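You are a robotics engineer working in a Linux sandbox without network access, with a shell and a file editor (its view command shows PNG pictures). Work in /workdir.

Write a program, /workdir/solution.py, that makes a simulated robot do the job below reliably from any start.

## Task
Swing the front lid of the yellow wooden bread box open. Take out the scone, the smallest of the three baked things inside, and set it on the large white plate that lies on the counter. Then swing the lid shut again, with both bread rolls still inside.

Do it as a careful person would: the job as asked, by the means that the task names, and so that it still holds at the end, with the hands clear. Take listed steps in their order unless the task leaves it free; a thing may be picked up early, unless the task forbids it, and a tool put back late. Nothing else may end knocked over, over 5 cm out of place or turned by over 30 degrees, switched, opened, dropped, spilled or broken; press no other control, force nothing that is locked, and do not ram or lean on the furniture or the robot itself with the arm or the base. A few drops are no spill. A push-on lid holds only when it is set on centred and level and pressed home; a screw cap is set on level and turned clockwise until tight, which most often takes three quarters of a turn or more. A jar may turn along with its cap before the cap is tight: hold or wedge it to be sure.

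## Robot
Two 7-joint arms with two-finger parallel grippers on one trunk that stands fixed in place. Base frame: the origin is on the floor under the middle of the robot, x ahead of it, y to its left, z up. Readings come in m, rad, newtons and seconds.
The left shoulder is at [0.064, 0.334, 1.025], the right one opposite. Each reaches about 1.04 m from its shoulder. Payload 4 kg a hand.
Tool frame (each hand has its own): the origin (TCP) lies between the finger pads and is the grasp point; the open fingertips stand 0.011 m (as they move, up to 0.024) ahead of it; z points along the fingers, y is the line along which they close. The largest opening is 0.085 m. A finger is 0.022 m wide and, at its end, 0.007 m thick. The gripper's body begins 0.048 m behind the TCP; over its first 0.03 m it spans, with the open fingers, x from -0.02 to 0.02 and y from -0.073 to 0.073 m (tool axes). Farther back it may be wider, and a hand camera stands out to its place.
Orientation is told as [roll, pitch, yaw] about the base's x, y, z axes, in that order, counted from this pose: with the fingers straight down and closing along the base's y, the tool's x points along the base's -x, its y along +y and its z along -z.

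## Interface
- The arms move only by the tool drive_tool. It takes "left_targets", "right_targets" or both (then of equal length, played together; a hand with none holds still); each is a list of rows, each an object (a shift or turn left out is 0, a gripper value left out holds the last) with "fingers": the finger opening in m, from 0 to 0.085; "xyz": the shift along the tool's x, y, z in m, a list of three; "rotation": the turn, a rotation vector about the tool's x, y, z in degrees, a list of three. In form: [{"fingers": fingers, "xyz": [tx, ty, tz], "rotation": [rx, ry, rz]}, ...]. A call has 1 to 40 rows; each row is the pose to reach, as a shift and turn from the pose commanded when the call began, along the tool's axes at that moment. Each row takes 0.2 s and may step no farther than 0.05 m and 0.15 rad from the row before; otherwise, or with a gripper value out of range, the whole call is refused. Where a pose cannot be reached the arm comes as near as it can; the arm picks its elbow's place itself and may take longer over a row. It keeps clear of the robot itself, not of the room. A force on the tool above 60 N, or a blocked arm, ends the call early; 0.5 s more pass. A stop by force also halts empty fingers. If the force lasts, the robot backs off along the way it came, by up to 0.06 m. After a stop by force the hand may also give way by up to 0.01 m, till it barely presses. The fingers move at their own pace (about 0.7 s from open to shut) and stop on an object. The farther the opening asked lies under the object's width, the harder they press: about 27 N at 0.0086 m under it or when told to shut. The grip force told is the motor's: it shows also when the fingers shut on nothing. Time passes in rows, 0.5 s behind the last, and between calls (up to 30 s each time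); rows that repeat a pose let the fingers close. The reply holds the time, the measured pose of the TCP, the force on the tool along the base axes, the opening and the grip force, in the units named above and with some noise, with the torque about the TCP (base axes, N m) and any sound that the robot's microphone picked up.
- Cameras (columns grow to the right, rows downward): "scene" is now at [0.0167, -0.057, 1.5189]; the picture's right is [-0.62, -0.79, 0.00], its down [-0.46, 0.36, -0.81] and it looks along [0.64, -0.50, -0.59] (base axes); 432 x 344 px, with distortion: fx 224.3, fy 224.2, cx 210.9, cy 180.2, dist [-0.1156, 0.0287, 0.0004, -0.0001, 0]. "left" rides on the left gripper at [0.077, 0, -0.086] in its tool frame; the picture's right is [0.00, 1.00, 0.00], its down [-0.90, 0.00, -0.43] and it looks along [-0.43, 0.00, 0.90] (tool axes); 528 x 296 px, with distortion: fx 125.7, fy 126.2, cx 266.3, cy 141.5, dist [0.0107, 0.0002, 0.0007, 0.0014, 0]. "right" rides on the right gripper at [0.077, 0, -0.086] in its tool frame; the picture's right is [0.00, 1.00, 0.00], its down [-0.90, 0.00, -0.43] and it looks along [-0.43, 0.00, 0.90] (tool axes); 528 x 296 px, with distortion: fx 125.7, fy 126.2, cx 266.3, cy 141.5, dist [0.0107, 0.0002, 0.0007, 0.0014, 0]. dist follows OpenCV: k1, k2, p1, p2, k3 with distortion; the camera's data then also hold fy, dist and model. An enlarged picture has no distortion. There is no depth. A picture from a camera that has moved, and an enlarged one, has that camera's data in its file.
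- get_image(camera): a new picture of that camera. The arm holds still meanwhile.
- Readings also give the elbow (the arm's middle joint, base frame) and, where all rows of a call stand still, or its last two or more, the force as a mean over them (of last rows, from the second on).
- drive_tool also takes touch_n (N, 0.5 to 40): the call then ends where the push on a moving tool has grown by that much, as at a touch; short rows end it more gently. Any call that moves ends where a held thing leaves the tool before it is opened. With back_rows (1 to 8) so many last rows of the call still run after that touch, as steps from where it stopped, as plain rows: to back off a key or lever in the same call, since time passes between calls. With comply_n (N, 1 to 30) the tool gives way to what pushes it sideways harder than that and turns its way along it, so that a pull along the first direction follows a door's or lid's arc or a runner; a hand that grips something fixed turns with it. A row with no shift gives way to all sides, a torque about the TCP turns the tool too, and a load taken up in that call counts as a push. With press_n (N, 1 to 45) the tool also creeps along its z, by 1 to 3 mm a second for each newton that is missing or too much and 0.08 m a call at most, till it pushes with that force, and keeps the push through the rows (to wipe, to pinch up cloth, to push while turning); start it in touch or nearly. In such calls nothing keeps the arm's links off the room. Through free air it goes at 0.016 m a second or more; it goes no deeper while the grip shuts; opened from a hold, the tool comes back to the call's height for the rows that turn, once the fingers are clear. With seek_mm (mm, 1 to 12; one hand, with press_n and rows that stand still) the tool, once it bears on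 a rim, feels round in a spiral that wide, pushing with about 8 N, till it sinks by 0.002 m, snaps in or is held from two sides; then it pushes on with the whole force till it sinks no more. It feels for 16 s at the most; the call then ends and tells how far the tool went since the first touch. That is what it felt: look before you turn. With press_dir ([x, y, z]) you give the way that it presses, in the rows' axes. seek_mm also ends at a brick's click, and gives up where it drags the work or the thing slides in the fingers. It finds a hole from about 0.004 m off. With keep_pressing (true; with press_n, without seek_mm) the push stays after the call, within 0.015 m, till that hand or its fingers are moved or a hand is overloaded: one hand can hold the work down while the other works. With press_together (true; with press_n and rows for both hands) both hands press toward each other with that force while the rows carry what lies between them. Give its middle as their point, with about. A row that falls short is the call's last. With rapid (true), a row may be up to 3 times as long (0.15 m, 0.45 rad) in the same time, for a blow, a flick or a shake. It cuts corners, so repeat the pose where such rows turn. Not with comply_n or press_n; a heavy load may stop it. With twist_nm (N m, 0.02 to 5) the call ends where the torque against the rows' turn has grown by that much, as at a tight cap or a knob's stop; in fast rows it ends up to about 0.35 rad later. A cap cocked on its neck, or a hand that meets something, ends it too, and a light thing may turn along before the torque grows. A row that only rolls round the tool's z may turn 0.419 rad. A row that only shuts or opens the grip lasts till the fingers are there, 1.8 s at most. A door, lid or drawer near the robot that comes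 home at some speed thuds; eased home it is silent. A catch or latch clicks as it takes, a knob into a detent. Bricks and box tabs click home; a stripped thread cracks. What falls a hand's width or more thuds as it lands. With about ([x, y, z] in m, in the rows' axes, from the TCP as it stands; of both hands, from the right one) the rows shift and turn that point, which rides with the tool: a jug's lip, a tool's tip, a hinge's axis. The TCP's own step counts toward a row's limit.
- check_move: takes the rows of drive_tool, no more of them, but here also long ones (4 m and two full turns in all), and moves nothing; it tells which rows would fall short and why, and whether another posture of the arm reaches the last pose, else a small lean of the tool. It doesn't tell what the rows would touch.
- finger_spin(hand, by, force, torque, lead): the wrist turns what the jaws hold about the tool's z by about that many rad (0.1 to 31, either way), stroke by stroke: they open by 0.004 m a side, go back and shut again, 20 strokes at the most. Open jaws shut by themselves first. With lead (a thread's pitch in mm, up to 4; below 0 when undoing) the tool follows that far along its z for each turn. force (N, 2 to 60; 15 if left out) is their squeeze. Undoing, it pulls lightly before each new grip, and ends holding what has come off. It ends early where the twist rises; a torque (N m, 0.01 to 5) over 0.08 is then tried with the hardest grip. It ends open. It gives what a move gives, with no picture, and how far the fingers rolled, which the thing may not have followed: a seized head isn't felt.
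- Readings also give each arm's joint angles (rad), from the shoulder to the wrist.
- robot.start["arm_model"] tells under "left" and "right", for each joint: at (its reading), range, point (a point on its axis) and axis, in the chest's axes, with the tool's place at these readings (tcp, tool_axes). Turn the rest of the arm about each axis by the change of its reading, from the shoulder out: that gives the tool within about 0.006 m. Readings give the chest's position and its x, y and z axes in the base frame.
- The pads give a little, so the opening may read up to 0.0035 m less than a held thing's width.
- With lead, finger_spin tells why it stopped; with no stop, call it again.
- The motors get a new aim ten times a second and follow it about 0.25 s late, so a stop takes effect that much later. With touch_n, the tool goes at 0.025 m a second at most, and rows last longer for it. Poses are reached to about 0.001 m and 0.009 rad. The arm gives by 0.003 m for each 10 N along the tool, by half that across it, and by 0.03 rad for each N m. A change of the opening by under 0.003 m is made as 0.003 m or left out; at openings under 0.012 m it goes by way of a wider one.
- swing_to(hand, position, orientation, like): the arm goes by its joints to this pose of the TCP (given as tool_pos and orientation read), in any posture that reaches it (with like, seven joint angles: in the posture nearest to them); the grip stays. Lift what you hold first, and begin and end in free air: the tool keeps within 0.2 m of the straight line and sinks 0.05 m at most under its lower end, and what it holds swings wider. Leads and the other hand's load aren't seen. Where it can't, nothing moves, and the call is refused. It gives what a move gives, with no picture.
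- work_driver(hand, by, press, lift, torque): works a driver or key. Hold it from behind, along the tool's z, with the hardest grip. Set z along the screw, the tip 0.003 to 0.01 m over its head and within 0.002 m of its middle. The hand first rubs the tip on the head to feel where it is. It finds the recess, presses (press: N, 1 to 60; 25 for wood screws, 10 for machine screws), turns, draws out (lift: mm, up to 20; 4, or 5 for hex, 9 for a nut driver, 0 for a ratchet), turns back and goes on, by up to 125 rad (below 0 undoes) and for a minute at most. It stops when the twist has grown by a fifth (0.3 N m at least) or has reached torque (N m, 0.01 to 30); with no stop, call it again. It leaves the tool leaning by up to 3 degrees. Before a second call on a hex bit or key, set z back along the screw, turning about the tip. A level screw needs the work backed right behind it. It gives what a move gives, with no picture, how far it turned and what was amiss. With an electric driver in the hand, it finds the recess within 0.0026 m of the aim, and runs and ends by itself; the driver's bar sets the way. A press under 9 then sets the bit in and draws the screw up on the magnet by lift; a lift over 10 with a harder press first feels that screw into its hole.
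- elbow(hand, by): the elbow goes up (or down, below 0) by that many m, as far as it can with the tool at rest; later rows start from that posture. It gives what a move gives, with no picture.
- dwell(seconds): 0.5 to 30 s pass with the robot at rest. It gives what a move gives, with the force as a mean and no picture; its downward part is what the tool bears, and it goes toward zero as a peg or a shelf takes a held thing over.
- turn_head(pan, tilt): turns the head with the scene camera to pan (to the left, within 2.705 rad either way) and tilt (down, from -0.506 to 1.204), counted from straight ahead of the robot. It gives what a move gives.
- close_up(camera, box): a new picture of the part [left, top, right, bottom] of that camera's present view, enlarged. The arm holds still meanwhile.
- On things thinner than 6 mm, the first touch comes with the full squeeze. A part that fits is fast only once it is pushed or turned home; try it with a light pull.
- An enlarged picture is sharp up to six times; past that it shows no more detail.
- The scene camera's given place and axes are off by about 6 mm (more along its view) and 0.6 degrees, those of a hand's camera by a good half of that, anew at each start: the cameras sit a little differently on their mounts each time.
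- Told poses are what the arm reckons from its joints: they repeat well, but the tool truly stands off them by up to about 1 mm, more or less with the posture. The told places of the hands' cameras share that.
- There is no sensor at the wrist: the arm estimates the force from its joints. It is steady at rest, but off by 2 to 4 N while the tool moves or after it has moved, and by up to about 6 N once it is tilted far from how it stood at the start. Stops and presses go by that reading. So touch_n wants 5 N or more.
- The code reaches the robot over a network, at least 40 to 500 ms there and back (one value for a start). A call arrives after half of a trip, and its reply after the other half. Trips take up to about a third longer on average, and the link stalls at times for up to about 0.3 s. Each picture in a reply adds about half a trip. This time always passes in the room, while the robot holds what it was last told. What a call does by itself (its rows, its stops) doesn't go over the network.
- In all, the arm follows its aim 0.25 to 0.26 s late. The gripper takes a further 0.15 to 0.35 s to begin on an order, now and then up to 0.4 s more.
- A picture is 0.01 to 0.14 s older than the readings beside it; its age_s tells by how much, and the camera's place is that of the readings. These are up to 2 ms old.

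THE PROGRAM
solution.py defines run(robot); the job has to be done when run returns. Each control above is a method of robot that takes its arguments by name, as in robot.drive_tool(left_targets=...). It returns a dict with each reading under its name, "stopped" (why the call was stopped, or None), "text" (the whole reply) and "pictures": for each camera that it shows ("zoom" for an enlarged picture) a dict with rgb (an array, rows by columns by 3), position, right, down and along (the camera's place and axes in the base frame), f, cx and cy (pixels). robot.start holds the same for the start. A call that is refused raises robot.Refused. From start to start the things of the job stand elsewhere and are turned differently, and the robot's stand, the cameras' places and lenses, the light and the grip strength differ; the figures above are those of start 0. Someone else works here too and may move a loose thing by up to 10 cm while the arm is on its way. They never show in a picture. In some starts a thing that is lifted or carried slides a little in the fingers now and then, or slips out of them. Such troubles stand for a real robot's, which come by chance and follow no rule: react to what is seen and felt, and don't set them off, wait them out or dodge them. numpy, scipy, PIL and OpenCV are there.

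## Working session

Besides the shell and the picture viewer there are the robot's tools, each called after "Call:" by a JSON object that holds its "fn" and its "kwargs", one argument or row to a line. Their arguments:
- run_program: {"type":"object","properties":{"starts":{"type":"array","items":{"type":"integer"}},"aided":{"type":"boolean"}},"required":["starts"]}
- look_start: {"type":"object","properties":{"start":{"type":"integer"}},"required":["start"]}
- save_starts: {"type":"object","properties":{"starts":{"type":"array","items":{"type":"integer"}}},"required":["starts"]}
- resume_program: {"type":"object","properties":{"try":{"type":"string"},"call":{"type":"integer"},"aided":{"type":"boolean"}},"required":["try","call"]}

Start 0 reads:
time_s: 0.0
left_tool_pos: [0.4584, -0.0373, 1.1691]
left_orientation: [0.0, 0.0, 0.0]
left_force: [0.0, 0.0, 0.0]
left_moment: [0.0, 0.0, 0.0]
left_grip_width: 0.0853
left_gripper_force: 0.0
left_joint angles: [0.756, 0.634, 0.044, 0.564, -0.028, 1.944, 2.41]
left_elbow: [0.2451, 0.1629, 1.3638]
right_tool_pos: [0.2676, -0.2647, 1.2596]
right_orientation: [0.002, 0.0, 0.0]
right_force: [0.0, 0.0, 0.0]
right_moment: [0.0, 0.0, 0.0]
right_grip_width: 0.0853
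right_gripper_force: 0.0
right_joint angles: [1.346, -0.269, 0.658, 1.33, 0.178, 2.019, 2.515]
right_elbow: [0.042, -0.4359, 1.4322]
chest position: [-0.0, 0.0, 1.0246]
chest axes: [[1.0, -0.0002, 0.0], [0.0002, 1.0, 0.0], [0.0, 0.0, 1.0]]
head pan, tilt: [-0.665, 0.625]
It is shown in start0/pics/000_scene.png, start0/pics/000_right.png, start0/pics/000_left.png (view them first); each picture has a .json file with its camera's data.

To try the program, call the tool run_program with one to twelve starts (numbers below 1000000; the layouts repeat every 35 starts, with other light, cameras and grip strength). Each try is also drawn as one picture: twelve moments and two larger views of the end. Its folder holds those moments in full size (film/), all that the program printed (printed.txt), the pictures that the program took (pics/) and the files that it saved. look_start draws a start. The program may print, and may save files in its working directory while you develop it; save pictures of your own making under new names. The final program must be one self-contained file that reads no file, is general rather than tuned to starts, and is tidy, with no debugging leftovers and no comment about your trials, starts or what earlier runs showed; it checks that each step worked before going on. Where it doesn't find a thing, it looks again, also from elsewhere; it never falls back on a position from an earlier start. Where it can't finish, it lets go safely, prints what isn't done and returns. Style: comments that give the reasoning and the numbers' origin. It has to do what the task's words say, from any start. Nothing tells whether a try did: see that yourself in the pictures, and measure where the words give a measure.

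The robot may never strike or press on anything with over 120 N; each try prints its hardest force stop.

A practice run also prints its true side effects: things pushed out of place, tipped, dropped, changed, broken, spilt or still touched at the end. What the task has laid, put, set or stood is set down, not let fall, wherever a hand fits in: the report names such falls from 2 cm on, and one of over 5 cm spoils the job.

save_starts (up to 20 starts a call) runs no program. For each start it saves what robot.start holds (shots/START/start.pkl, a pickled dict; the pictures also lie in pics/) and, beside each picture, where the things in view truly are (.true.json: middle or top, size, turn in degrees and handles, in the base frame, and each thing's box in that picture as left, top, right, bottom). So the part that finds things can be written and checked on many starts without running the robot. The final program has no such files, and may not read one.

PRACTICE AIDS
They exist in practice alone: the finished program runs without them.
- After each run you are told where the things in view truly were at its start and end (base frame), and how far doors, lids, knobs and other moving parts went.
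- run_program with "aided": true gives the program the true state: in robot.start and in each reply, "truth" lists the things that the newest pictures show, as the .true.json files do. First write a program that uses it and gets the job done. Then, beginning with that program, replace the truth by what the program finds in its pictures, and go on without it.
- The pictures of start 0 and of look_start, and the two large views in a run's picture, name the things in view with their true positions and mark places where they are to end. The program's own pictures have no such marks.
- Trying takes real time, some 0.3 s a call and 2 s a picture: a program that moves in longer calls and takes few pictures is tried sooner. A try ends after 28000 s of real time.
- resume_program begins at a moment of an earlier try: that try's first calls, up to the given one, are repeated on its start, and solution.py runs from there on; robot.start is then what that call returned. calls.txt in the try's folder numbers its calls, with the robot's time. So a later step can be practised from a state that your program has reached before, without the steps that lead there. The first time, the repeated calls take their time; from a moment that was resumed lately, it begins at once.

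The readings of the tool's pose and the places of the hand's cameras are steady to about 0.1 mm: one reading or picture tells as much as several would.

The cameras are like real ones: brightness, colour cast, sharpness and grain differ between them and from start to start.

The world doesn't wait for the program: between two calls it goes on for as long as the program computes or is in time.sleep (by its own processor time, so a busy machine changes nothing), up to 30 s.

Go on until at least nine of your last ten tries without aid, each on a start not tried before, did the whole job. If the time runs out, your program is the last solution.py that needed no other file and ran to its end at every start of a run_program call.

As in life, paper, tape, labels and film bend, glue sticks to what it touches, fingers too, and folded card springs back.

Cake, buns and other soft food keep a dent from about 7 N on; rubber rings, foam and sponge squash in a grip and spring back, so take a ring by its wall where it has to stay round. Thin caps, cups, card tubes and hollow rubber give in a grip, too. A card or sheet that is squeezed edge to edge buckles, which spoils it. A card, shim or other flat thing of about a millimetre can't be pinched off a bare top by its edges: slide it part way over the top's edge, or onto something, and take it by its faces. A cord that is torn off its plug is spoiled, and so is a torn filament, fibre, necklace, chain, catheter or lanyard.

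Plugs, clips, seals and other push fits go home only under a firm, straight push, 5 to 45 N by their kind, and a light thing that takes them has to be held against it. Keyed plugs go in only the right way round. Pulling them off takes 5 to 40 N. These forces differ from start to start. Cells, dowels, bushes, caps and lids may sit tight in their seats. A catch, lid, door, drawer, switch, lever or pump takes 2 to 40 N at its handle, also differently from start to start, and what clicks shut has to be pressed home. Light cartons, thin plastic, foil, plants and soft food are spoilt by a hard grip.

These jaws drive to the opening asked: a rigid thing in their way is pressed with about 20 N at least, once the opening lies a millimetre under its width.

```bash
cd /workdir; ls -laR . | head -50; for f in start0/pics/*.json; do echo $f; cat $f; echo; done; nproc; free -g; python3 -c "import cv2, scipy, numpy; print(cv2.__version__, scipy.__version__, numpy.__version__)"; pip list 2>/dev/null
```

```text
.:
total 16
drwxr-xr-x  4 agent agent 4096 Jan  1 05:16 .
drwxr-xr-x 22 root  root  4096 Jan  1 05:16 ..
drwxr-xr-x  2 agent agent 4096 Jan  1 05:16 pics
drwxr-xr-x  3 agent agent 4096 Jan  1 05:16 start0

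./pics:
total 8
drwxr-xr-x 2 agent agent 4096 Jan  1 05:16 .
drwxr-xr-x 4 agent agent 4096 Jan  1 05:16 ..

./start0:
total 12
drwxr-xr-x 3 agent agent 4096 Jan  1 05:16 .
drwxr-xr-x 4 agent agent 4096 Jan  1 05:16 ..
drwxr-xr-x 2 agent agent 4096 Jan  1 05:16 pics

./start0/pics:
total 692
drwxr-xr-x 2 agent agent   4096 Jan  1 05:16 .
drwxr-xr-x 3 agent agent   4096 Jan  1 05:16 ..
-rw-r--r-- 1 agent agent    275 Jan  1  1970 000_left.json
-rw-r--r-- 1 agent agent 203516 Jan  1  1970 000_left.png
-rw-r--r-- 1 agent agent    272 Jan  1  1970 000_right.json
-rw-r--r-- 1 agent agent 237540 Jan  1  1970 000_right.png
-rw-r--r-- 1 agent agent    276 Jan  1  1970 000_scene.json
-rw-r--r-- 1 agent agent 242927 Jan  1  1970 000_scene.png
start0/pics/000_left.json
{"position": [0.3814, -0.0381, 1.2557], "right": [-0.0006, 1.0, -0.0006], "down": [0.9029, 0.0007, 0.4298], "along": [0.4298, -0.0003, -0.9029], "f": 125.7, "cx": 266.3, "cy": 141.5, "fy": 126.2, "dist": [0.0107, 0.0002, 0.0007, 0.0014, 0], "model": "radial", "age_s": 0.029}
start0/pics/000_right.json
{"position": [0.1904, -0.2657, 1.3459], "right": [-0.0003, 1.0, 0.002], "down": [0.9029, -0.0006, 0.4297], "along": [0.4297, 0.002, -0.9029], "f": 125.7, "cx": 266.3, "cy": 141.5, "fy": 126.2, "dist": [0.0107, 0.0002, 0.0007, 0.0014, 0], "model": "radial", "age_s": 0.032}
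start0/pics/000_scene.json
{"position": [0.0167, -0.057, 1.5189], "right": [-0.6168, -0.7871, 0.0], "down": [-0.4605, 0.3609, -0.811], "along": [0.6384, -0.5002, -0.5851], "f": 224.3, "cx": 210.9, "cy": 180.2, "fy": 224.2, "dist": [-0.1156, 0.0287, 0.0004, -0.0001, 0], "model": "radial", "age_s": 0.04}
2
               total        used        free      shared  buff/cache   available
Mem:               3           0           3           0           0           3
Swap:              0           0           0
4.12.0 1.16.1 2.3.5
```

View /workdir/start0/pics/000_scene.png

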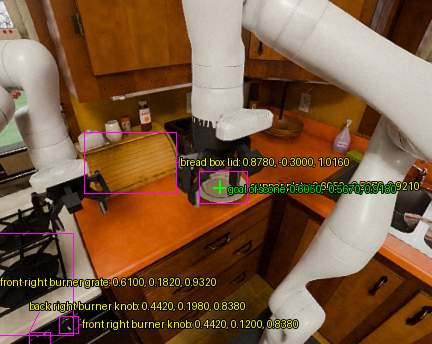

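View /workdir/start0/pics/000_right.png

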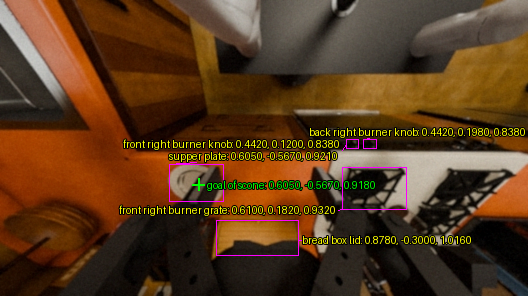

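View /workdir/start0/pics/000_left.png

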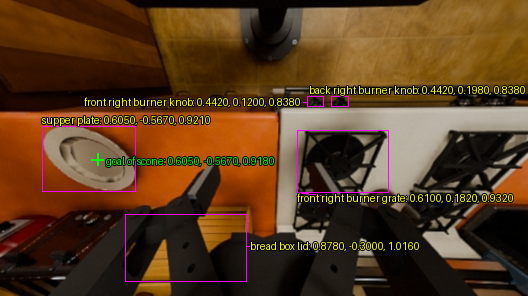

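Call:
{"fn": "save_starts", "kwargs": {
  "starts": [0,1,2,3,4,5,6,7,8,9,10,11,12,13,14,15,16,17,18,19]
}}

```text
shots/0: start.pkl, pics/000_scene.true.json, pics/000_right.true.json, pics/000_left.true.json
shots/1: start.pkl, pics/000_scene.true.json, pics/000_right.true.json, pics/000_left.true.json
shots/2: start.pkl, pics/000_scene.true.json, pics/000_right.true.json, pics/000_left.true.json
shots/3: start.pkl, pics/000_scene.true.json, pics/000_right.true.json, pics/000_left.true.json
shots/4: start.pkl, pics/000_scene.true.json, pics/000_right.true.json, pics/000_left.true.json
shots/5: start.pkl, pics/000_scene.true.json, pics/000_right.true.json, pics/000_left.true.json
shots/6: start.pkl, pics/000_scene.true.json, pics/000_right.true.json, pics/000_left.true.json
shots/7: start.pkl, pics/000_scene.true.json, pics/000_right.true.json, pics/000_left.true.json
shots/8: start.pkl, pics/000_scene.true.json, pics/000_right.true.json, pics/000_left.true.json
shots/9: start.pkl, pics/000_scene.true.json, pics/000_right.true.json, pics/000_left.true.json
shots/10: start.pkl, pics/000_scene.true.json, pics/000_right.true.json, pics/000_left.true.json
shots/11: start.pkl, pics/000_scene.true.json, pics/000_right.true.json, pics/000_left.true.json
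shots/12: start.pkl, pics/000_scene.true.json, pics/000_right.true.json, pics/000_left.true.json
shots/13: start.pkl, pics/000_scene.true.json, pics/000_right.true.json, pics/000_left.true.json
shots/14: start.pkl, pics/000_scene.true.json, pics/000_right.true.json, pics/000_left.true.json
shots/15: start.pkl, pics/000_scene.true.json, pics/000_right.true.json, pics/000_left.true.json
shots/16: start.pkl, pics/000_scene.true.json, pics/000_right.true.json, pics/000_left.true.json
shots/17: start.pkl, pics/000_scene.true.json, pics/000_right.true.json, pics/000_left.true.json
shots/18: start.pkl, pics/000_scene.true.json, pics/000_right.true.json, pics/000_left.true.json
shots/19: start.pkl, pics/000_scene.true.json, pics/000_right.true.json, pics/000_left.true.json
```

Call:
{"fn": "look_start", "kwargs": {
  "start": 1
}}

```text
time_s: 0.0
left_tool_pos: [0.4579, 0.0417, 1.1687]
left_orientation: [0.0, 0.002, 0.0]
left_force: [0.0, 0.0, 0.0]
left_moment: [0.0, 0.0, 0.0]
left_grip_width: 0.0851
left_gripper_force: 0.0
left_joint angles: [0.534, 0.469, -0.187, 0.86, 0.087, 1.82, 2.461]
left_elbow: [0.2261, 0.2379, 1.4011]
right_tool_pos: [0.367, -0.2767, 1.1693]
right_orientation: [0.0, 0.0, 0.0]
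right_force: [0.0, 0.0, 0.0]
right_moment: [0.0, 0.0, 0.0]
right_grip_width: 0.0851
right_gripper_force: 0.1
right_joint angles: [-1.096, 0.284, -1.655, 1.44, 0.288, 1.721, 2.625]
right_elbow: [0.0997, -0.436, 1.4299]
chest position: [-0.0, -0.0002, 1.0248]
chest axes: [[1.0, -0.0002, 0.0], [0.0002, 1.0, 0.0], [0.0, 0.0, 1.0]]
head pan, tilt: [-0.274, 0.682]
pictures: runs/002_start1/pics/000_scene.png, runs/002_start1/pics/000_right.png, runs/002_start1/pics/000_left.png
```

Call:
{"fn": "save_starts", "kwargs": {
  "starts": [20,21,22,23,24,25,26,27,28,29,30,31,32,33,34]
}}

```text
shots/20: start.pkl, pics/000_scene.true.json, pics/000_right.true.json, pics/000_left.true.json
shots/21: start.pkl, pics/000_scene.true.json, pics/000_right.true.json, pics/000_left.true.json
shots/22: start.pkl, pics/000_scene.true.json, pics/000_right.true.json, pics/000_left.true.json
shots/23: start.pkl, pics/000_scene.true.json, pics/000_right.true.json, pics/000_left.true.json
shots/24: start.pkl, pics/000_scene.true.json, pics/000_right.true.json, pics/000_left.true.json
shots/25: start.pkl, pics/000_scene.true.json, pics/000_right.true.json, pics/000_left.true.json
shots/26: start.pkl, pics/000_scene.true.json, pics/000_right.true.json, pics/000_left.true.json
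shots/27: start.pkl, pics/000_scene.true.json, pics/000_right.true.json, pics/000_left.true.json
shots/28: start.pkl, pics/000_scene.true.json, pics/000_right.true.json, pics/000_left.true.json
shots/29: start.pkl, pics/000_scene.true.json, pics/000_right.true.json, pics/000_left.true.json
shots/30: start.pkl, pics/000_scene.true.json, pics/000_right.true.json, pics/000_left.true.json
shots/31: start.pkl, pics/000_scene.true.json, pics/000_right.true.json, pics/000_left.true.json
shots/32: start.pkl, pics/000_scene.true.json, pics/000_right.true.json, pics/000_left.true.json
shots/33: start.pkl, pics/000_scene.true.json, pics/000_right.true.json, pics/000_left.true.json
shots/34: start.pkl, pics/000_scene.true.json, pics/000_right.true.json, pics/000_left.true.json
```

```bash
cd /workdir; ls -R shots/0; for f in shots/0/pics/*.true.json; do echo $f; cat $f; echo; done; python3 -c "
import pickle
s=pickle.load(open('shots/0/start.pkl','rb'))
for k,v in s.items():
    if k=='pictures':
        for c,p in v.items():
            print(c,{a:(b.shape if a=='rgb' else b) for a,b in p.items()})
    else: print(k,repr(v))
"
```

```text
shots/0:
pics
start.pkl

shots/0/pics:
000_left.json
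000_left.png
000_left.true.json
000_right.json
000_right.png
000_right.true.json
000_scene.json
000_scene.png
000_scene.true.json
shots/0/pics/000_left.true.json
{"time_s": 0.0, "things": [{"name": "bread box lid", "centre": [0.878, -0.3, 1.016], "handles": [[0.823, -0.3, 0.95]], "moves": "turns", "axis": [0.0, 1.0, 0.0], "pivot": [0.985, -0.3, 0.932], "now": -0.0, "shut_open": [0.0, 50.0], "box": [125, 214, 246, 281]}, {"name": "supper plate", "centre": [0.605, -0.567, 0.921], "size": [0.23, 0.23, 0.022], "yaw": 157.0, "tilt": 0, "foot_top_z": [0.91, 0.932], "box": [42, 126, 135, 191]}, {"name": "front right burner grate", "centre": [0.61, 0.182, 0.932], "size": [0.216, 0.208, 0.035], "yaw": -90.0, "tilt": 0, "foot_top_z": [0.915, 0.95], "box": [297, 130, 388, 192]}, {"name": "front right burner knob", "centre": [0.442, 0.12, 0.838], "handles": [[0.432, 0.12, 0.838]], "moves": "turns", "axis": [1.0, 0.0, 0.0], "pivot": [0.45, 0.12, 0.838], "now": 0.0, "shut_open": [0.0, 200.0], "box": [307, 96, 323, 106]}, {"name": "back right burner knob", "centre": [0.442, 0.198, 0.838], "handles": [[0.432, 0.198, 0.838]], "moves": "turns", "axis": [1.0, 0.0, 0.0], "pivot": [0.45, 0.198, 0.838], "now": 0.0, "shut_open": [0.0, 200.0], "box": [331, 96, 348, 106]}]}
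shots/0/pics/000_right.true.json
{"time_s": 0.0, "things": [{"name": "bread box lid", "centre": [0.878, -0.3, 1.016], "handles": [[0.823, -0.3, 0.95]], "moves": "turns", "axis": [0.0, 1.0, 0.0], "pivot": [0.985, -0.3, 0.932], "now": -0.0, "shut_open": [0.0, 50.0], "box": [216, 220, 298, 255]}, {"name": "supper plate", "centre": [0.605, -0.567, 0.921], "size": [0.23, 0.23, 0.022], "yaw": 157.0, "tilt": 0, "foot_top_z": [0.91, 0.932], "box": [169, 164, 223, 201]}, {"name": "front right burner grate", "centre": [0.61, 0.182, 0.932], "size": [0.216, 0.208, 0.035], "yaw": -90.0, "tilt": 0, "foot_top_z": [0.915, 0.95], "box": [342, 167, 406, 209]}, {"name": "front right burner knob", "centre": [0.442, 0.12, 0.838], "handles": [[0.432, 0.12, 0.838]], "moves": "turns", "axis": [1.0, 0.0, 0.0], "pivot": [0.45, 0.12, 0.838], "now": 0.0, "shut_open": [0.0, 200.0], "box": [346, 139, 358, 148]}, {"name": "back right burner knob", "centre": [0.442, 0.198, 0.838], "handles": [[0.432, 0.198, 0.838]], "moves": "turns", "axis": [1.0, 0.0, 0.0], "pivot": [0.45, 0.198, 0.838], "now": 0.0, "shut_open": [0.0, 200.0], "box": [363, 139, 376, 148]}]}
shots/0/pics/000_scene.true.json
{"time_s": 0.0, "things": [{"name": "bread box lid", "centre": [0.878, -0.3, 1.016], "handles": [[0.823, -0.3, 0.95]], "moves": "turns", "axis": [0.0, 1.0, 0.0], "pivot": [0.985, -0.3, 0.932], "now": -0.0, "shut_open": [0.0, 50.0], "box": [84, 132, 176, 193]}, {"name": "supper plate", "centre": [0.605, -0.567, 0.921], "size": [0.23, 0.23, 0.022], "yaw": 157.0, "tilt": 0, "foot_top_z": [0.91, 0.932], "box": [199, 171, 247, 203]}, {"name": "front right burner grate", "centre": [0.61, 0.182, 0.932], "size": [0.216, 0.208, 0.035], "yaw": -90.0, "tilt": 0, "foot_top_z": [0.915, 0.95], "box": [-21, 233, 73, 335]}, {"name":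 "front right burner knob", "centre": [0.442, 0.12, 0.838], "handles": [[0.432, 0.12, 0.838]], "moves": "turns", "axis": [1.0, 0.0, 0.0], "pivot": [0.45, 0.12, 0.838], "now": 0.0, "shut_open": [0.0, 200.0], "box": [59, 316, 78, 333]}, {"name": "back right burner knob", "centre": [0.442, 0.198, 0.838], "handles": [[0.432, 0.198, 0.838]], "moves": "turns", "axis": [1.0, 0.0, 0.0], "pivot": [0.45, 0.198, 0.838], "now": 0.0, "shut_open": [0.0, 200.0], "box": [29, 332, 50, 350]}]}
stopped None
text 'time_s: 0.0\nleft_tool_pos: [0.4584, -0.0373, 1.1691]\nleft_orientation: [0.0, 0.0, 0.0]\nleft_force: [0.0, 0.0, 0.0]\nleft_moment: [0.0, 0.0, 0.0]\nleft_grip_width: 0.0853\nleft_gripper_force: 0.0\nleft_joint angles: [0.756, 0.634, 0.044, 0.564, -0.028, 1.944, 2.41]\nleft_elbow: [0.2451, 0.1629, 1.3638]\nright_tool_pos: [0.2676, -0.2647, 1.2596]\nright_orientation: [0.002, 0.0, 0.0]\nright_force: [0.0, 0.0, 0.0]\nright_moment: [0.0, 0.0, 0.0]\nright_grip_width: 0.0853\nright_gripper_force: 0.0\nright_joint angles: [1.346, -0.269, 0.658, 1.33, 0.178, 2.019, 2.515]\nright_elbow: [0.042, -0.4359, 1.4322]\nchest position: [-0.0, 0.0, 1.0246]\nchest axes: [[1.0, -0.0002, 0.0], [0.0002, 1.0, 0.0], [0.0, 0.0, 1.0]]\nhead pan, tilt: [-0.665, 0.625]'
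time_s 0.0
left_tool_pos [0.4584, -0.0373, 1.1691]
left_orientation [0.0, 0.0, 0.0]
left_force [0.0, 0.0, 0.0]
left_moment [0.0, 0.0, 0.0]
left_grip_width 0.0853
left_gripper_force 0.0
left_joint angles [0.756, 0.634, 0.044, 0.564, -0.028, 1.944, 2.41]
left_elbow [0.2451, 0.1629, 1.3638]
right_tool_pos [0.2676, -0.2647, 1.2596]
right_orientation [0.002, 0.0, 0.0]
right_force [0.0, 0.0, 0.0]
right_moment [0.0, 0.0, 0.0]
right_grip_width 0.0853
right_gripper_force 0.0
right_joint angles [1.346, -0.269, 0.658, 1.33, 0.178, 2.019, 2.515]
right_elbow [0.042, -0.4359, 1.4322]
chest position [-0.0, 0.0, 1.0246]
chest axes [[1.0, -0.0002, 0.0], [0.0002, 1.0, 0.0], [0.0, 0.0, 1.0]]
head pan, tilt [-0.665, 0.625]
scene {'position': array([ 0.0167, -0.057 ,  1.5189]), 'right': array([-0.6168, -0.7871,  0.    ]), 'down': array([-0.4605,  0.3609, -0.811 ]), 'along': array([ 0.6384, -0.5002, -0.5851]), 'f': 224.3, 'cx': 210.9, 'cy': 180.2, 'fy': 224.2, 'dist': array([-1.156e-01,  2.870e-02,  4.000e-04, -1.000e-04,  0.000e+00]), 'model': 'radial', 'age_s': 0.04, 'rgb': (344, 432, 3)}
right {'position': array([ 0.1904, -0.2657,  1.3459]), 'right': array([-3.e-04,  1.e+00,  2.e-03]), 'down': array([ 9.029e-01, -6.000e-04,  4.297e-01]), 'along': array([ 0.4297,  0.002 , -0.9029]), 'f': 125.7, 'cx': 266.3, 'cy': 141.5, 'fy': 126.2, 'dist': array([0.0107, 0.0002, 0.0007, 0.0014, 0.    ]), 'model': 'radial', 'age_s': 0.032, 'rgb': (296, 528, 3)}
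left {'position': array([ 0.3814, -0.0381,  1.2557]), 'right': array([-6.e-04,  1.e+00, -6.e-04]), 'down': array([9.029e-01, 7.000e-04, 4.298e-01]), 'along': array([ 4.298e-01, -3.000e-04, -9.029e-01]), 'f': 125.7, 'cx': 266.3, 'cy': 141.5, 'fy': 126.2, 'dist': array([0.0107, 0.0002, 0.0007, 0.0014, 0.    ]), 'model': 'radial', 'age_s': 0.029, 'rgb': (296, 528, 3)}
arm_model {'left': {'at': [0.75573, 0.63286, 0.04328, 0.56409, -0.02793, 1.94517, 2.41047], 'range': [[-3.05433, 3.05433], [-2.19911, 2.19911], [-3.05433, 3.05433], [0.03491, 2.53073], [-3.05433, 3.05433], [-2.04204, 2.04204], [-3.05433, 3.05433]], 'point': [[0.06, 0.33, -0.1284], [0.0637, 0.3339, 0.0], [0.1586, 0.2532, 0.1696], [0.245, 0.1631, 0.3391], [0.3852, 0.0288, 0.4151], [0.4585, -0.0372, 0.4538], [0.4583, -0.0373, 0.2864]], 'axis': [[0.0, 0.0, -1.0], [0.6858, 0.7278, 0.0], [0.4305, -0.4057, 0.8063], [0.6598, 0.751, 0.0256], [0.6931, -0.6214, 0.3655], [0.6677, 0.7445, -0.0003], [-0.0004, -0.0001, -1.0]], 'slides': [False, False, False, False, False, False, False], 'tcp': [0.4583, -0.0373, 0.1443], 'tool_axes': [[-1.0, -0.0001, 0.0004], [-0.0001, 1.0, -0.0001], [-0.0004, -0.0001, -1.0]]}, 'right': {'at': [1.34513, -0.26808, 0.65747, 1.32942, 0.17802, 2.01865, 2.51432], 'range': [[-3.05433, 3.05433], [-2.19911, 2.19911], [-3.05433, 3.05433], [0.03491, 2.53073], [-3.05433, 3.05433], [-2.04204, 2.04204], [-3.05433, 3.05433]], 'point': [[0.06, -0.33, -0.1284], [0.0652, -0.3312, 0.0], [0.059, -0.3869, 0.2029], [0.0424, -0.4364, 0.4068], [0.1905, -0.3216, 0.4983], [0.2677, -0.2656, 0.5443], [0.2676, -0.265, 0.3768]], 'axis': [[0.0, 0.0, 1.0], [-0.9747, 0.2237, 0.0], [0.0592, 0.2581, -0.9643], [-0.6396, 0.7514, 0.1618], [-0.73, -0.5279, -0.4341], [-0.5869, 0.8097, 0.0023], [0.0003, -0.0026, 1.0]], 'slides': [False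, False, False, False, False, False, False], 'tcp': [0.2675, -0.2646, 0.2348], 'tool_axes': [[-1.0, 0.0, 0.0003], [0.0, 1.0, 0.0026], [-0.0003, 0.0026, -1.0]]}}
```

```bash
cd /workdir; mkdir -p tools view; cat > tools/summ.py <<'E'
import pickle, json, numpy as np
for i in range(35):
    s=pickle.load(open(f'shots/{i}/start.pkl','rb'))
    th={}
    for c in ['scene','left','right']:
        for t in json.load(open(f'shots/{i}/pics/000_{c}.true.json'))['things']:
            th.setdefault(t['name'],(t,c))
    l=th.get('bread box lid'); p=th.get('supper plate')
    print(i, 'lid',l and (l[0]['centre'],l[0]['handles'],l[0]['pivot'],l[0]['axis'],l[0]['shut_open'],l[1]), 'plate',p and (p[0]['centre'],p[0]['size'],p[1]), s['head pan, tilt'])
    print('     L',s['left_tool_pos'],'R',s['right_tool_pos'],s['chest position'],[n for n in th if n not in('bread box lid','supper plate')])
E
python3 tools/summ.py
cat > tools/mont.py <<'E'
import pickle, numpy as np, cv2
for k in range(3):
    ims=[]
    for i in range(12*k,12*k+12):
        if i<35:
            s=pickle.load(open(f'shots/{i}/start.pkl','rb'))
            im=s['pictures']['scene']['rgb'][:,:,::-1].copy()
            cv2.putText(im,str(i),(5,20),0,0.7,(0,255,0),2)
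        else: im=np.zeros_like(ims[0])
        ims.append(im)
    cv2.imwrite(f'view/m{k}.png',np.vstack([np.hstack(ims[r*4:r*4+4]) for r in range(3)]))
E
python3 tools/mont.py
```

```text
0 lid ([0.878, -0.3, 1.016], [[0.823, -0.3, 0.95]], [0.985, -0.3, 0.932], [0.0, 1.0, 0.0], [0.0, 50.0], 'scene') plate ([0.605, -0.567, 0.921], [0.23, 0.23, 0.022], 'scene') [-0.665, 0.625]
     L [0.4584, -0.0373, 1.1691] R [0.2676, -0.2647, 1.2596] [-0.0, 0.0, 1.0246] ['front right burner grate', 'front right burner knob', 'back right burner knob']
1 lid ([0.878, -0.25, 1.016], [[0.823, -0.25, 0.95]], [0.985, -0.25, 0.932], [0.0, 1.0, 0.0], [0.0, 50.0], 'scene') plate ([0.57, -0.299, 0.921], [0.23, 0.23, 0.022], 'scene') [-0.274, 0.682]
     L [0.4579, 0.0417, 1.1687] R [0.367, -0.2767, 1.1693] [-0.0, -0.0002, 1.0248] ['front right burner grate', 'front right burner knob', 'back right burner knob']
2 lid ([0.878, -0.3, 1.016], [[0.823, -0.3, 0.95]], [0.985, -0.3, 0.932], [0.0, 1.0, 0.0], [0.0, 50.0], 'scene') plate ([0.62, -0.462, 0.921], [0.23, 0.23, 0.022], 'scene') [-0.555, 0.588]
     L [0.459, -0.0215, 1.1693] R [0.3451, -0.3039, 1.2082] [-0.0, -0.0003, 1.0249] ['front right burner grate', 'front right burner knob', 'back right burner knob']
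3 lid ([0.878, -0.25, 1.016], [[0.823, -0.25, 0.95]], [0.985, -0.25, 0.932], [0.0, 1.0, 0.0], [0.0, 50.0], 'scene') plate ([0.56, -0.345, 0.921], [0.23, 0.23, 0.022], 'scene') [-0.456, 0.654]
     L [0.4597, 0.0099, 1.1694] R [0.3692, -0.2751, 1.1979] [-0.0, 0.0001, 1.0246] ['front right burner grate', 'front right burner knob', 'back right burner knob']
4 lid ([0.878, -0.25, 1.016], [[0.823, -0.25, 0.95]], [0.985, -0.25, 0.932], [0.0, 1.0, 0.0], [0.0, 50.0], 'scene') plate ([0.591, -0.583, 0.921], [0.23, 0.23, 0.022], 'scene') [-0.449, 0.627]
     L [0.4596, -0.005, 1.1701] R [0.3222, -0.3282, 1.2296] [-0.0001, -0.0001, 1.0248] ['front right burner grate', 'front right burner knob', 'back right burner knob']
5 lid ([0.878, -0.25, 1.016], [[0.823, -0.25, 0.95]], [0.985, -0.25, 0.932], [0.0, 1.0, 0.0], [0.0, 50.0], 'scene') plate ([0.626, -0.396, 0.921], [0.23, 0.23, 0.022], 'scene') [-0.48, 0.614]
     L [0.3692, 0.073, 1.1694] R [0.4092, -0.3576, 1.169] [-0.0001, -0.0, 1.0247] ['front right burner knob', 'front right burner grate', 'back right burner knob']
6 lid ([0.878, -0.25, 1.016], [[0.823, -0.25, 0.95]], [0.985, -0.25, 0.932], [0.0, 1.0, 0.0], [0.0, 50.0], 'scene') plate ([0.613, -0.284, 0.921], [0.23, 0.23, 0.022], 'scene') [-0.396, 0.716]
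     L [0.3686, 0.0744, 1.2096] R [0.359, -0.2872, 1.1692] [0.0001, -0.0, 1.0248] ['front right burner knob', 'front right burner grate', 'back right burner knob']
7 lid ([0.878, -0.25, 1.016], [[0.823, -0.25, 0.95]], [0.985, -0.25, 0.932], [0.0, 1.0, 0.0], [0.0, 50.0], 'scene') plate ([0.607, -0.296, 0.921], [0.23, 0.23, 0.022], 'scene') [-0.363, 0.744]
     L [0.3721, 0.054, 1.2045] R [0.3838, -0.2535, 1.1694] [0.0, -0.0002, 1.0248] ['front right burner knob', 'front right burner grate', 'back right burner knob', 'cabinet light switch']
8 lid ([0.878, -0.35, 1.016], [[0.823, -0.35, 0.95]], [0.985, -0.35, 0.932], [0.0, 1.0, 0.0], [0.0, 50.0], 'scene') plate ([0.578, -0.589, 0.921], [0.23, 0.23, 0.022], 'scene') [-0.733, 0.81]
     L [0.4598, -0.0016, 1.1694] R [0.3373, -0.314, 1.1905] [0.0002, -0.0002, 1.0248] ['front right burner grate', 'front right burner knob', 'back right burner knob']
9 lid ([0.878, -0.25, 1.016], [[0.823, -0.25, 0.95]], [0.985, -0.25, 0.932], [0.0, 1.0, 0.0], [0.0, 50.0], 'scene') plate ([0.605, -0.483, 0.921], [0.23, 0.23, 0.022], 'scene') [-0.504, 0.733]
     L [0.373, 0.0493, 1.217] R [0.3169, -0.3327, 1.2093] [-0.0001, 0.0001, 1.0248] ['front right burner knob', 'front right burner grate', 'back right burner knob']
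10 lid ([0.878, -0.3, 1.016], [[0.823, -0.3, 0.95]], [0.985, -0.3, 0.932], [0.0, 1.0, 0.0], [0.0, 50.0], 'scene') plate ([0.601, -0.602, 0.921], [0.23, 0.23, 0.022], 'scene') [-0.63, 0.557]
     L [0.4591, 0.0299, 1.1696] R [0.3178, -0.3324, 1.2136] [-0.0002, 0.0, 1.0248] ['front right burner grate', 'front right burner knob', 'back right burner knob']
11 lid ([0.878, -0.35, 1.016], [[0.823, -0.35, 0.95]], [0.985, -0.35, 0.932], [0.0, 1.0, 0.0], [0.0, 50.0], 'scene') plate ([0.616, -0.518, 0.921], [0.23, 0.23, 0.022], 'scene') [-0.578, 0.75]
     L [0.4589, 0.0366, 1.1696] R [0.3385, -0.3111, 1.2246] [0.0, -0.0001, 1.0248] ['front right burner grate', 'front right burner knob', 'back right burner knob']
12 lid ([0.878, -0.25, 1.016], [[0.823, -0.25, 0.95]], [0.985, -0.25, 0.932], [0.0, 1.0, 0.0], [0.0, 50.0], 'scene') plate ([0.585, -0.552, 0.921], [0.23, 0.23, 0.022], 'scene') [-0.539, 0.506]
     L [0.4596, 0.0125, 1.1698] R [0.4159, -0.4483, 1.1696] [-0.0001, 0.0, 1.025] ['front right burner grate', 'front right burner knob', 'back right burner knob']
13 lid ([0.878, -0.25, 1.016], [[0.823, -0.25, 0.95]], [0.985, -0.25, 0.932], [0.0, 1.0, 0.0], [0.0, 50.0], 'scene') plate ([0.628, -0.412, 0.921], [0.23, 0.23, 0.022], 'scene') [-0.372, 0.56]
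     L [0.371, 0.0602, 1.1694] R [0.4082, -0.3589, 1.1694] [-0.0001, 0.0002, 1.0247] ['front right burner knob', 'front right burner grate', 'back right burner knob']
14 lid ([0.878, -0.25, 1.016], [[0.823, -0.25, 0.95]], [0.985, -0.25, 0.932], [0.0, 1.0, 0.0], [0.0, 50.0], 'scene') plate ([0.617, -0.59, 0.921], [0.23, 0.23, 0.022], 'scene') [-0.435, 0.564]
     L [0.4582, 0.0315, 1.1695] R [0.3524, -0.2964, 1.2008] [-0.0001, 0.0001, 1.0246] ['front right burner grate', 'front right burner knob', 'back right burner knob']
15 lid ([0.878, -0.3, 1.016], [[0.823, -0.3, 0.95]], [0.985, -0.3, 0.932], [0.0, 1.0, 0.0], [0.0, 50.0], 'scene') plate ([0.635, -0.374, 0.921], [0.23, 0.23, 0.022], 'scene') [-0.508, 0.567]
     L [0.3735, 0.0463, 1.2259] R [0.3303, -0.3196, 1.2069] [-0.0001, 0.0001, 1.0249] ['front right burner grate', 'front right burner knob', 'back right burner knob']
16 lid ([0.878, -0.25, 1.016], [[0.823, -0.25, 0.95]], [0.985, -0.25, 0.932], [0.0, 1.0, 0.0], [0.0, 50.0], 'scene') plate ([0.64, -0.374, 0.921], [0.23, 0.23, 0.022], 'scene') [-0.319, 0.641]
     L [0.4562, 0.0587, 1.1965] R [0.3388, -0.3109, 1.2243] [-0.0001, 0.0001, 1.0248] ['front right burner grate', 'front right burner knob', 'back right burner knob']
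17 lid ([0.878, -0.25, 1.016], [[0.823, -0.25, 0.95]], [0.985, -0.25, 0.932], [0.0, 1.0, 0.0], [0.0, 50.0], 'scene') plate ([0.628, -0.375, 0.921], [0.23, 0.23, 0.022], 'scene') [-0.298, 0.541]
     L [0.4588, 0.0323, 1.1694] R [0.3692, -0.2744, 1.169] [-0.0001, -0.0002, 1.0247] ['front right burner grate', 'front right burner knob', 'back right burner knob']
18 lid ([0.878, -0.25, 1.016], [[0.823, -0.25, 0.95]], [0.985, -0.25, 0.932], [0.0, 1.0, 0.0], [0.0, 50.0], 'scene') plate ([0.624, -0.503, 0.921], [0.23, 0.23, 0.022], 'scene') [-0.511, 0.785]
     L [0.3763, 0.0031, 1.2331] R [0.3183, -0.3315, 1.2019] [-0.0, -0.0, 1.0247] ['front right burner knob', 'front right burner grate']
19 lid ([0.878, -0.25, 1.016], [[0.823, -0.25, 0.95]], [0.985, -0.25, 0.932], [0.0, 1.0, 0.0], [0.0, 50.0], 'scene') plate ([0.598, -0.358, 0.921], [0.23, 0.23, 0.022], 'scene') [-0.365, 0.761]
     L [0.3706, 0.0625, 1.1691] R [0.4108, -0.3571, 1.1694] [0.0001, -0.0001, 1.0249] ['front right burner knob', 'front right burner grate', 'back right burner knob']
20 lid ([0.878, -0.25, 1.016], [[0.823, -0.25, 0.95]], [0.985, -0.25, 0.932], [0.0, 1.0, 0.0], [0.0, 50.0], 'scene') plate ([0.594, -0.547, 0.921], [0.23, 0.23, 0.022], 'scene') [-0.443, 0.763]
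     L [0.4594, -0.009, 1.1693] R [0.3553, -0.2921, 1.1896] [-0.0, -0.0002, 1.0249] ['front right burner grate', 'front right burner knob', 'back right burner knob']
21 lid ([0.878, -0.25, 1.016], [[0.823, -0.25, 0.95]], [0.985, -0.25, 0.932], [0.0, 1.0, 0.0], [0.0, 50.0], 'scene') plate ([0.652, -0.457, 0.921], [0.23, 0.23, 0.022], 'scene') [-0.45, 0.798]
     L [0.4561, 0.0556, 1.169] R [0.3723, -0.2689, 1.2011] [0.0001, -0.0001, 1.0247] ['front right burner grate', 'front right burner knob', 'back right burner knob', 'cabinet light switch']
22 lid ([0.878, -0.3, 1.016], [[0.823, -0.3, 0.95]], [0.985, -0.3, 0.932], [0.0, 1.0, 0.0], [0.0, 50.0], 'scene') plate ([0.669, -0.509, 0.921], [0.23, 0.23, 0.022], 'scene') [-0.354, 0.606]
     L [0.4594, -0.0164, 1.1689] R [0.3359, -0.3141, 1.191] [-0.0, 0.0, 1.025] ['front right burner grate', 'front right burner knob', 'back right burner knob']
23 lid ([0.878, -0.3, 1.016], [[0.823, -0.3, 0.95]], [0.985, -0.3, 0.932], [0.0, 1.0, 0.0], [0.0, 50.0], 'scene') plate ([0.629, -0.354, 0.921], [0.23, 0.23, 0.022], 'scene') [-0.377, 0.686]
     L [0.4582, 0.0369, 1.1697] R [0.3277, -0.3233, 1.2078] [-0.0, 0.0, 1.0249] ['front right burner grate', 'front right burner knob', 'back right burner knob']
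24 lid ([0.878, -0.35, 1.016], [[0.823, -0.35, 0.95]], [0.985, -0.35, 0.932], [0.0, 1.0, 0.0], [0.0, 50.0], 'scene') plate ([0.585, -0.447, 0.921], [0.23, 0.23, 0.022], 'scene') [-0.387, 0.775]
     L [0.4583, -0.0407, 1.1687] R [0.3087, -0.341, 1.2123] [0.0, -0.0002, 1.0248] ['front right burner grate', 'front right burner knob', 'back right burner knob']
25 lid ([0.878, -0.3, 1.016], [[0.823, -0.3, 0.95]], [0.985, -0.3, 0.932], [0.0, 1.0, 0.0], [0.0, 50.0], 'scene') plate ([0.604, -0.26, 0.921], [0.23, 0.23, 0.022], 'scene') [-0.501, 0.771]
     L [0.3769, 0.0097, 1.2326] R [0.399, -0.3687, 1.1694] [0.0001, 0.0, 1.0248] ['front right burner grate', 'front right burner knob', 'back right burner knob']
26 lid ([0.878, -0.25, 1.016], [[0.823, -0.25, 0.95]], [0.985, -0.25, 0.932], [0.0, 1.0, 0.0], [0.0, 50.0], 'scene') plate ([0.603, -0.315, 0.921], [0.23, 0.23, 0.022], 'scene') [-0.206, 0.712]
     L [0.375, 0.0245, 1.2275] R [0.3746, -0.2669, 1.1908] [-0.0, 0.0, 1.0249] ['front right burner knob', 'front right burner grate']
27 lid ([0.878, -0.35, 1.016], [[0.823, -0.35, 0.95]], [0.985, -0.35, 0.932], [0.0, 1.0, 0.0], [0.0, 50.0], 'scene') plate ([0.637, -0.421, 0.921], [0.23, 0.23, 0.022], 'scene') [-0.654, 0.733]
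     L [0.4587, 0.0343, 1.169] R [0.4112, -0.3548, 1.1697] [0.0, 0.0002, 1.0248] ['front right burner grate', 'front right burner knob', 'back right burner knob']
28 lid ([0.878, -0.25, 1.016], [[0.823, -0.25, 0.95]], [0.985, -0.25, 0.932], [0.0, 1.0, 0.0], [0.0, 50.0], 'scene') plate ([0.596, -0.303, 0.921], [0.23, 0.23, 0.022], 'scene') [-0.391, 0.833]
     L [0.3717, 0.0569, 1.1689] R [0.3826, -0.2552, 1.1693] [-0.0, 0.0001, 1.0249] ['front right burner knob', 'front right burner grate', 'back right burner knob']
29 lid ([0.878, -0.25, 1.016], [[0.823, -0.25, 0.95]], [0.985, -0.25, 0.932], [0.0, 1.0, 0.0], [0.0, 50.0], 'scene') plate ([0.638, -0.441, 0.921], [0.23, 0.23, 0.022], 'scene') [-0.489, 0.71]
     L [0.3727, 0.0499, 1.2149] R [0.301, -0.2259, 1.2168] [0.0, 0.0, 1.0248] ['front right burner knob', 'front right burner grate', 'back right burner knob']
30 lid ([0.878, -0.3, 1.016], [[0.823, -0.3, 0.95]], [0.985, -0.3, 0.932], [0.0, 1.0, 0.0], [0.0, 50.0], 'scene') plate ([0.572, -0.355, 0.921], [0.23, 0.23, 0.022], 'scene') [-0.503, 0.712]
     L [0.4562, 0.0568, 1.1922] R [0.3662, -0.2786, 1.2167] [-0.0001, -0.0001, 1.0246] ['front right burner grate', 'front right burner knob', 'back right burner knob']
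31 lid ([0.878, -0.25, 1.016], [[0.823, -0.25, 0.95]], [0.985, -0.25, 0.932], [0.0, 1.0, 0.0], [0.0, 50.0], 'scene') plate ([0.651, -0.549, 0.921], [0.23, 0.23, 0.022], 'scene') [-0.421, 0.565]
     L [0.4581, 0.0409, 1.1692] R [0.3564, -0.2907, 1.1694] [0.0001, 0.0, 1.0247] ['front right burner grate', 'front right burner knob', 'back right burner knob']
32 lid ([0.878, -0.25, 1.016], [[0.823, -0.25, 0.95]], [0.985, -0.25, 0.932], [0.0, 1.0, 0.0], [0.0, 50.0], 'scene') plate ([0.615, -0.277, 0.921], [0.23, 0.23, 0.022], 'scene') [-0.461, 0.745]
     L [0.373, 0.049, 1.2263] R [0.2953, -0.2334, 1.2571] [-0.0001, 0.0001, 1.0247] ['front right burner knob', 'front right burner grate', 'back right burner knob']
33 lid ([0.878, -0.25, 1.016], [[0.823, -0.25, 0.95]], [0.985, -0.25, 0.932], [0.0, 1.0, 0.0], [0.0, 50.0], 'scene') plate ([0.636, -0.642, 0.921], [0.23, 0.23, 0.022], 'scene') [-0.384, 0.607]
     L [0.4568, 0.0525, 1.2011] R [0.3431, -0.3062, 1.2175] [0.0001, -0.0, 1.025] ['front right burner grate', 'front right burner knob', 'back right burner knob']
34 lid ([0.878, -0.25, 1.016], [[0.823, -0.25, 0.95]], [0.985, -0.25, 0.932], [0.0, 1.0, 0.0], [0.0, 50.0], 'scene') plate ([0.641, -0.38, 0.921], [0.23, 0.23, 0.022], 'scene') [-0.443, 0.586]
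     L [0.3756, 0.0249, 1.2386] R [0.3653, -0.2788, 1.1693] [-0.0, 0.0001, 1.0248] ['front right burner knob', 'front right burner grate']
```

View /workdir/view/m0.png

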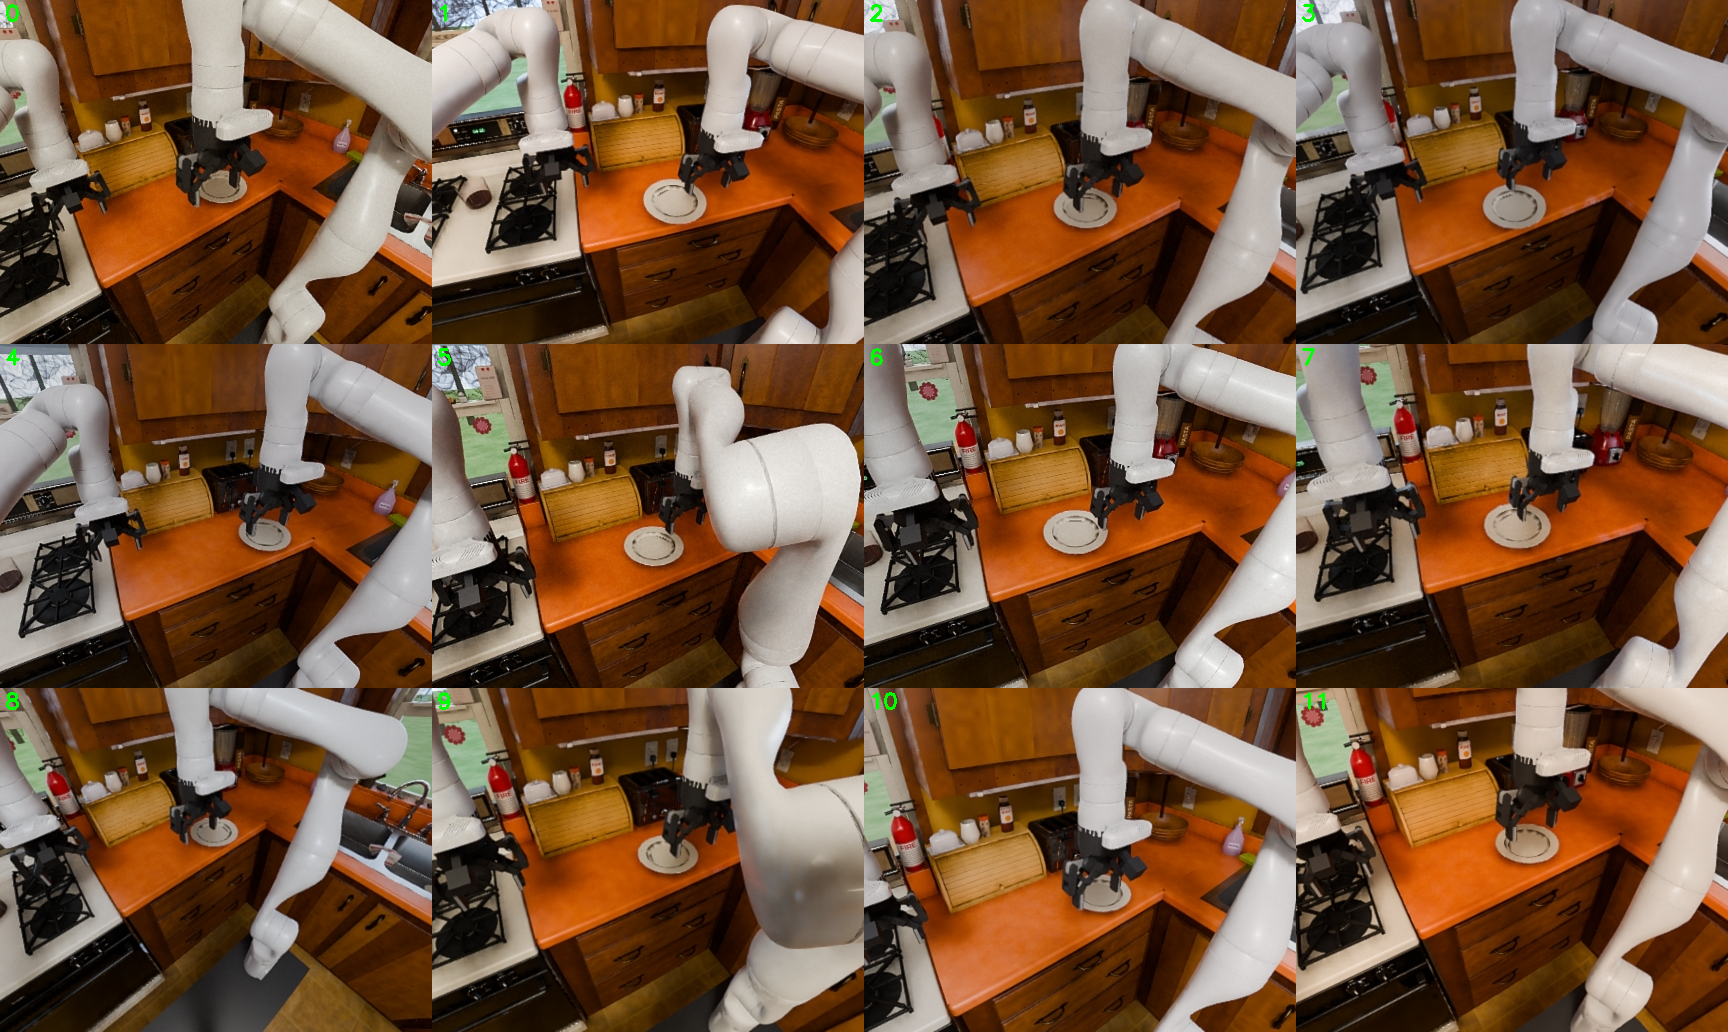

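```bash
cd /workdir; cat > solution.py <<'E'
import numpy as np
def run(robot):
    print([m for m in dir(robot) if not m.startswith('_')])
    r=robot.turn_head(pan=-0.25, tilt=0.55)
    print(r['text']); print(r.keys(), r['pictures'].keys())
    r=robot.get_image(camera='scene')
    print(r['text'])
    p=r['pictures']['scene']
    def proj(P):
        d=np.array(P)-p['position']
        return p['cx']+p['f']*d@p['right']/(d@p['along']),p['cy']+p['f']*d@p['down']/(d@p['along'])
    u,v=proj([0.87,-0.25,1.0])
    r=robot.close_up(camera='scene',box=[int(u-70),int(v-65),int(u+70),int(v+50)])
    print(r['text']); print({k:(v if k!='rgb' else v.shape) for k,v in r['pictures']['zoom'].items()})
    u,v=proj([0.823,-0.25,0.95])
    r=robot.close_up(camera='scene',box=[int(u-36),int(v-28),int(u+36),int(v+28)])
    print(r['text']); print({k:(v if k!='rgb' else v.shape) for k,v in r['pictures']['zoom'].items()})
    print(r.get('truth'))
E
```

```text
(no output)
```

Call:
{"fn": "run_program", "kwargs": {
  "starts": [6],
  "aided": true
}}

```text
start 6: the program ran to its end; ended at 3 s after 4 calls; force stops 0; side effects: none; picture: runs/004_start6/film.png
truly, at the start (base frame, m): bread box lid middle [0.878, -0.25, 1.016], turned to -0.0 degrees (shut 0.0, open 50.0); supper plate middle [0.613, -0.284, 0.921], turned -113.0 degrees; front right burner knob middle [0.442, 0.17, 0.838], turned to 0.0 degrees (shut 0.0, open 200.0); front right burner grate middle [0.61, 0.232, 0.932], turned -90.0 degrees; back right burner knob middle [0.442, 0.248, 0.838], turned to 0.0 degrees (shut 0.0, open 200.0)
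truly, at the end (base frame, m): bread box lid middle [0.878, -0.25, 1.016], turned to -0.0 degrees (shut 0.0, open 50.0); supper plate middle [0.613, -0.284, 0.921], turned -113.0 degrees; front right burner knob middle [0.442, 0.17, 0.838], turned to 0.0 degrees (shut 0.0, open 200.0); front right burner grate middle [0.61, 0.232, 0.932], turned -90.0 degrees; back right burner knob middle [0.442, 0.248, 0.838], turned to 0.0 degrees (shut 0.0, open 200.0)
truly, parts that move: bread box lid turns from 0 (shut) to 50 (open) degrees: -0 at the start, -0 to -0 on the way, -0 at the end; front right burner knob turns from 0 (shut) to 200 (open) degrees: 0 at the start, 0 to 0 on the way, 0 at the end; back right burner knob turns from 0 (shut) to 200 (open) degrees: 0 at the start, 0 to 0 on the way, 0 at the end
[0.677, 0.237, -0.016, 1.059, 0.003, 1.847, 2.45]
left_elbow: [0.1401, 0.2721, 1.4341]
right_tool_pos: [0.359, -0.2872, 1.1692]
right_orientation: [-0.002, 0.0, 0.0]
right_force: [-0.1, 0.0, 0.0]
right_moment: [0.01, -0.01, -0.01]
right_grip_width: 0.0852
right_gripper_force: 0.0
right_joint angles: [1.909, -0.422, 1.178, 1.515, 0.398, 1.78, 2.464]
right_elbow: [0.1242, -0.484, 1.4111]
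chest position: [0.0001, -0.0, 1.0248]
chest axes: [[1.0, 0.0, 0.0], [0.0, 1.0, 0.0], [0.0, 0.0, 1.0]]
head pan, tilt: [-0.25, 0.548]
dict_keys(['stopped', 'text', 'time_s', 'left_tool_pos', 'left_orientation', 'left_force', 'left_moment', 'left_grip_width', 'left_gripper_force', 'left_joint angles', 'left_elbow', 'right_tool_pos', 'right_orientation', 'right_force', 'right_moment', 'right_grip_width', 'right_gripper_force', 'right_joint angles', 'right_elbow', 'chest position', 'chest axes', 'head pan, tilt', 'truth', 'pictures']) dict_keys([])
taken
2.93 times; it has an f, cx and cy of its own
{'position': array([ 0.0359, -0.0234,  1.5262]), 'right': array([-0.2473, -0.9689,  0.    ]), 'down': array([-0.5049,  0.1289, -0.8535]), 'along': array([ 0.827 , -0.2111, -0.5211]), 'f': 715.3, 'cx': 206.5, 'cy': 197.8, 'age_s': 0.041, 'rgb': (343, 432, 3)}
5.96 times; it has an f, cx and cy of its own
{'position': array([ 0.0359, -0.0234,  1.5262]), 'right': array([-0.2473, -0.9689,  0.    ]), 'down': array([-0.5049,  0.1289, -0.8535]), 'along': array([ 0.827 , -0.2111, -0.5211]), 'f': 1455.2, 'cx': 185.2, 'cy': 76.5, 'age_s': 0.037, 'rgb': (343, 432, 3)}
[{'name': 'bread box lid', 'centre': [0.878, -0.25, 1.016], 'handles': [[0.823, -0.25, 0.95]], 'moves': 'turns', 'axis': [0.0, 1.0, 0.0], 'pivot': [0.985, -0.25, 0.932], 'now': -0.0, 'shut_open': [0.0, 50.0]}, {'name': 'supper plate', 'centre': [0.613, -0.284, 0.921], 'size': [0.23, 0.23, 0.022], 'yaw': -113.0, 'tilt': 0, 'foot_top_z': [0.91, 0.932]}, {'name': 'front right burner knob', 'centre': [0.442, 0.17, 0.838], 'handles': [[0.432, 0.17, 0.838]], 'moves': 'turns', 'axis': [1.0, 0.0, 0.0], 'pivot': [0.45, 0.17, 0.838], 'now': 0.0, 'shut_open': [0.0, 200.0]}, {'name': 'front right burner grate', 'centre': [0.61, 0.232, 0.932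], 'size': [0.216, 0.208, 0.035], 'yaw': -90.0, 'tilt': 0, 'foot_top_z': [0.915, 0.95]}, {'name': 'back right burner knob', 'centre': [0.442, 0.248, 0.838], 'handles': [[0.432, 0.248, 0.838]], 'moves': 'turns', 'axis': [1.0, 0.0, 0.0], 'pivot': [0.45, 0.248, 0.838], 'now': 0.0, 'shut_open': [0.0, 200.0]}]
```

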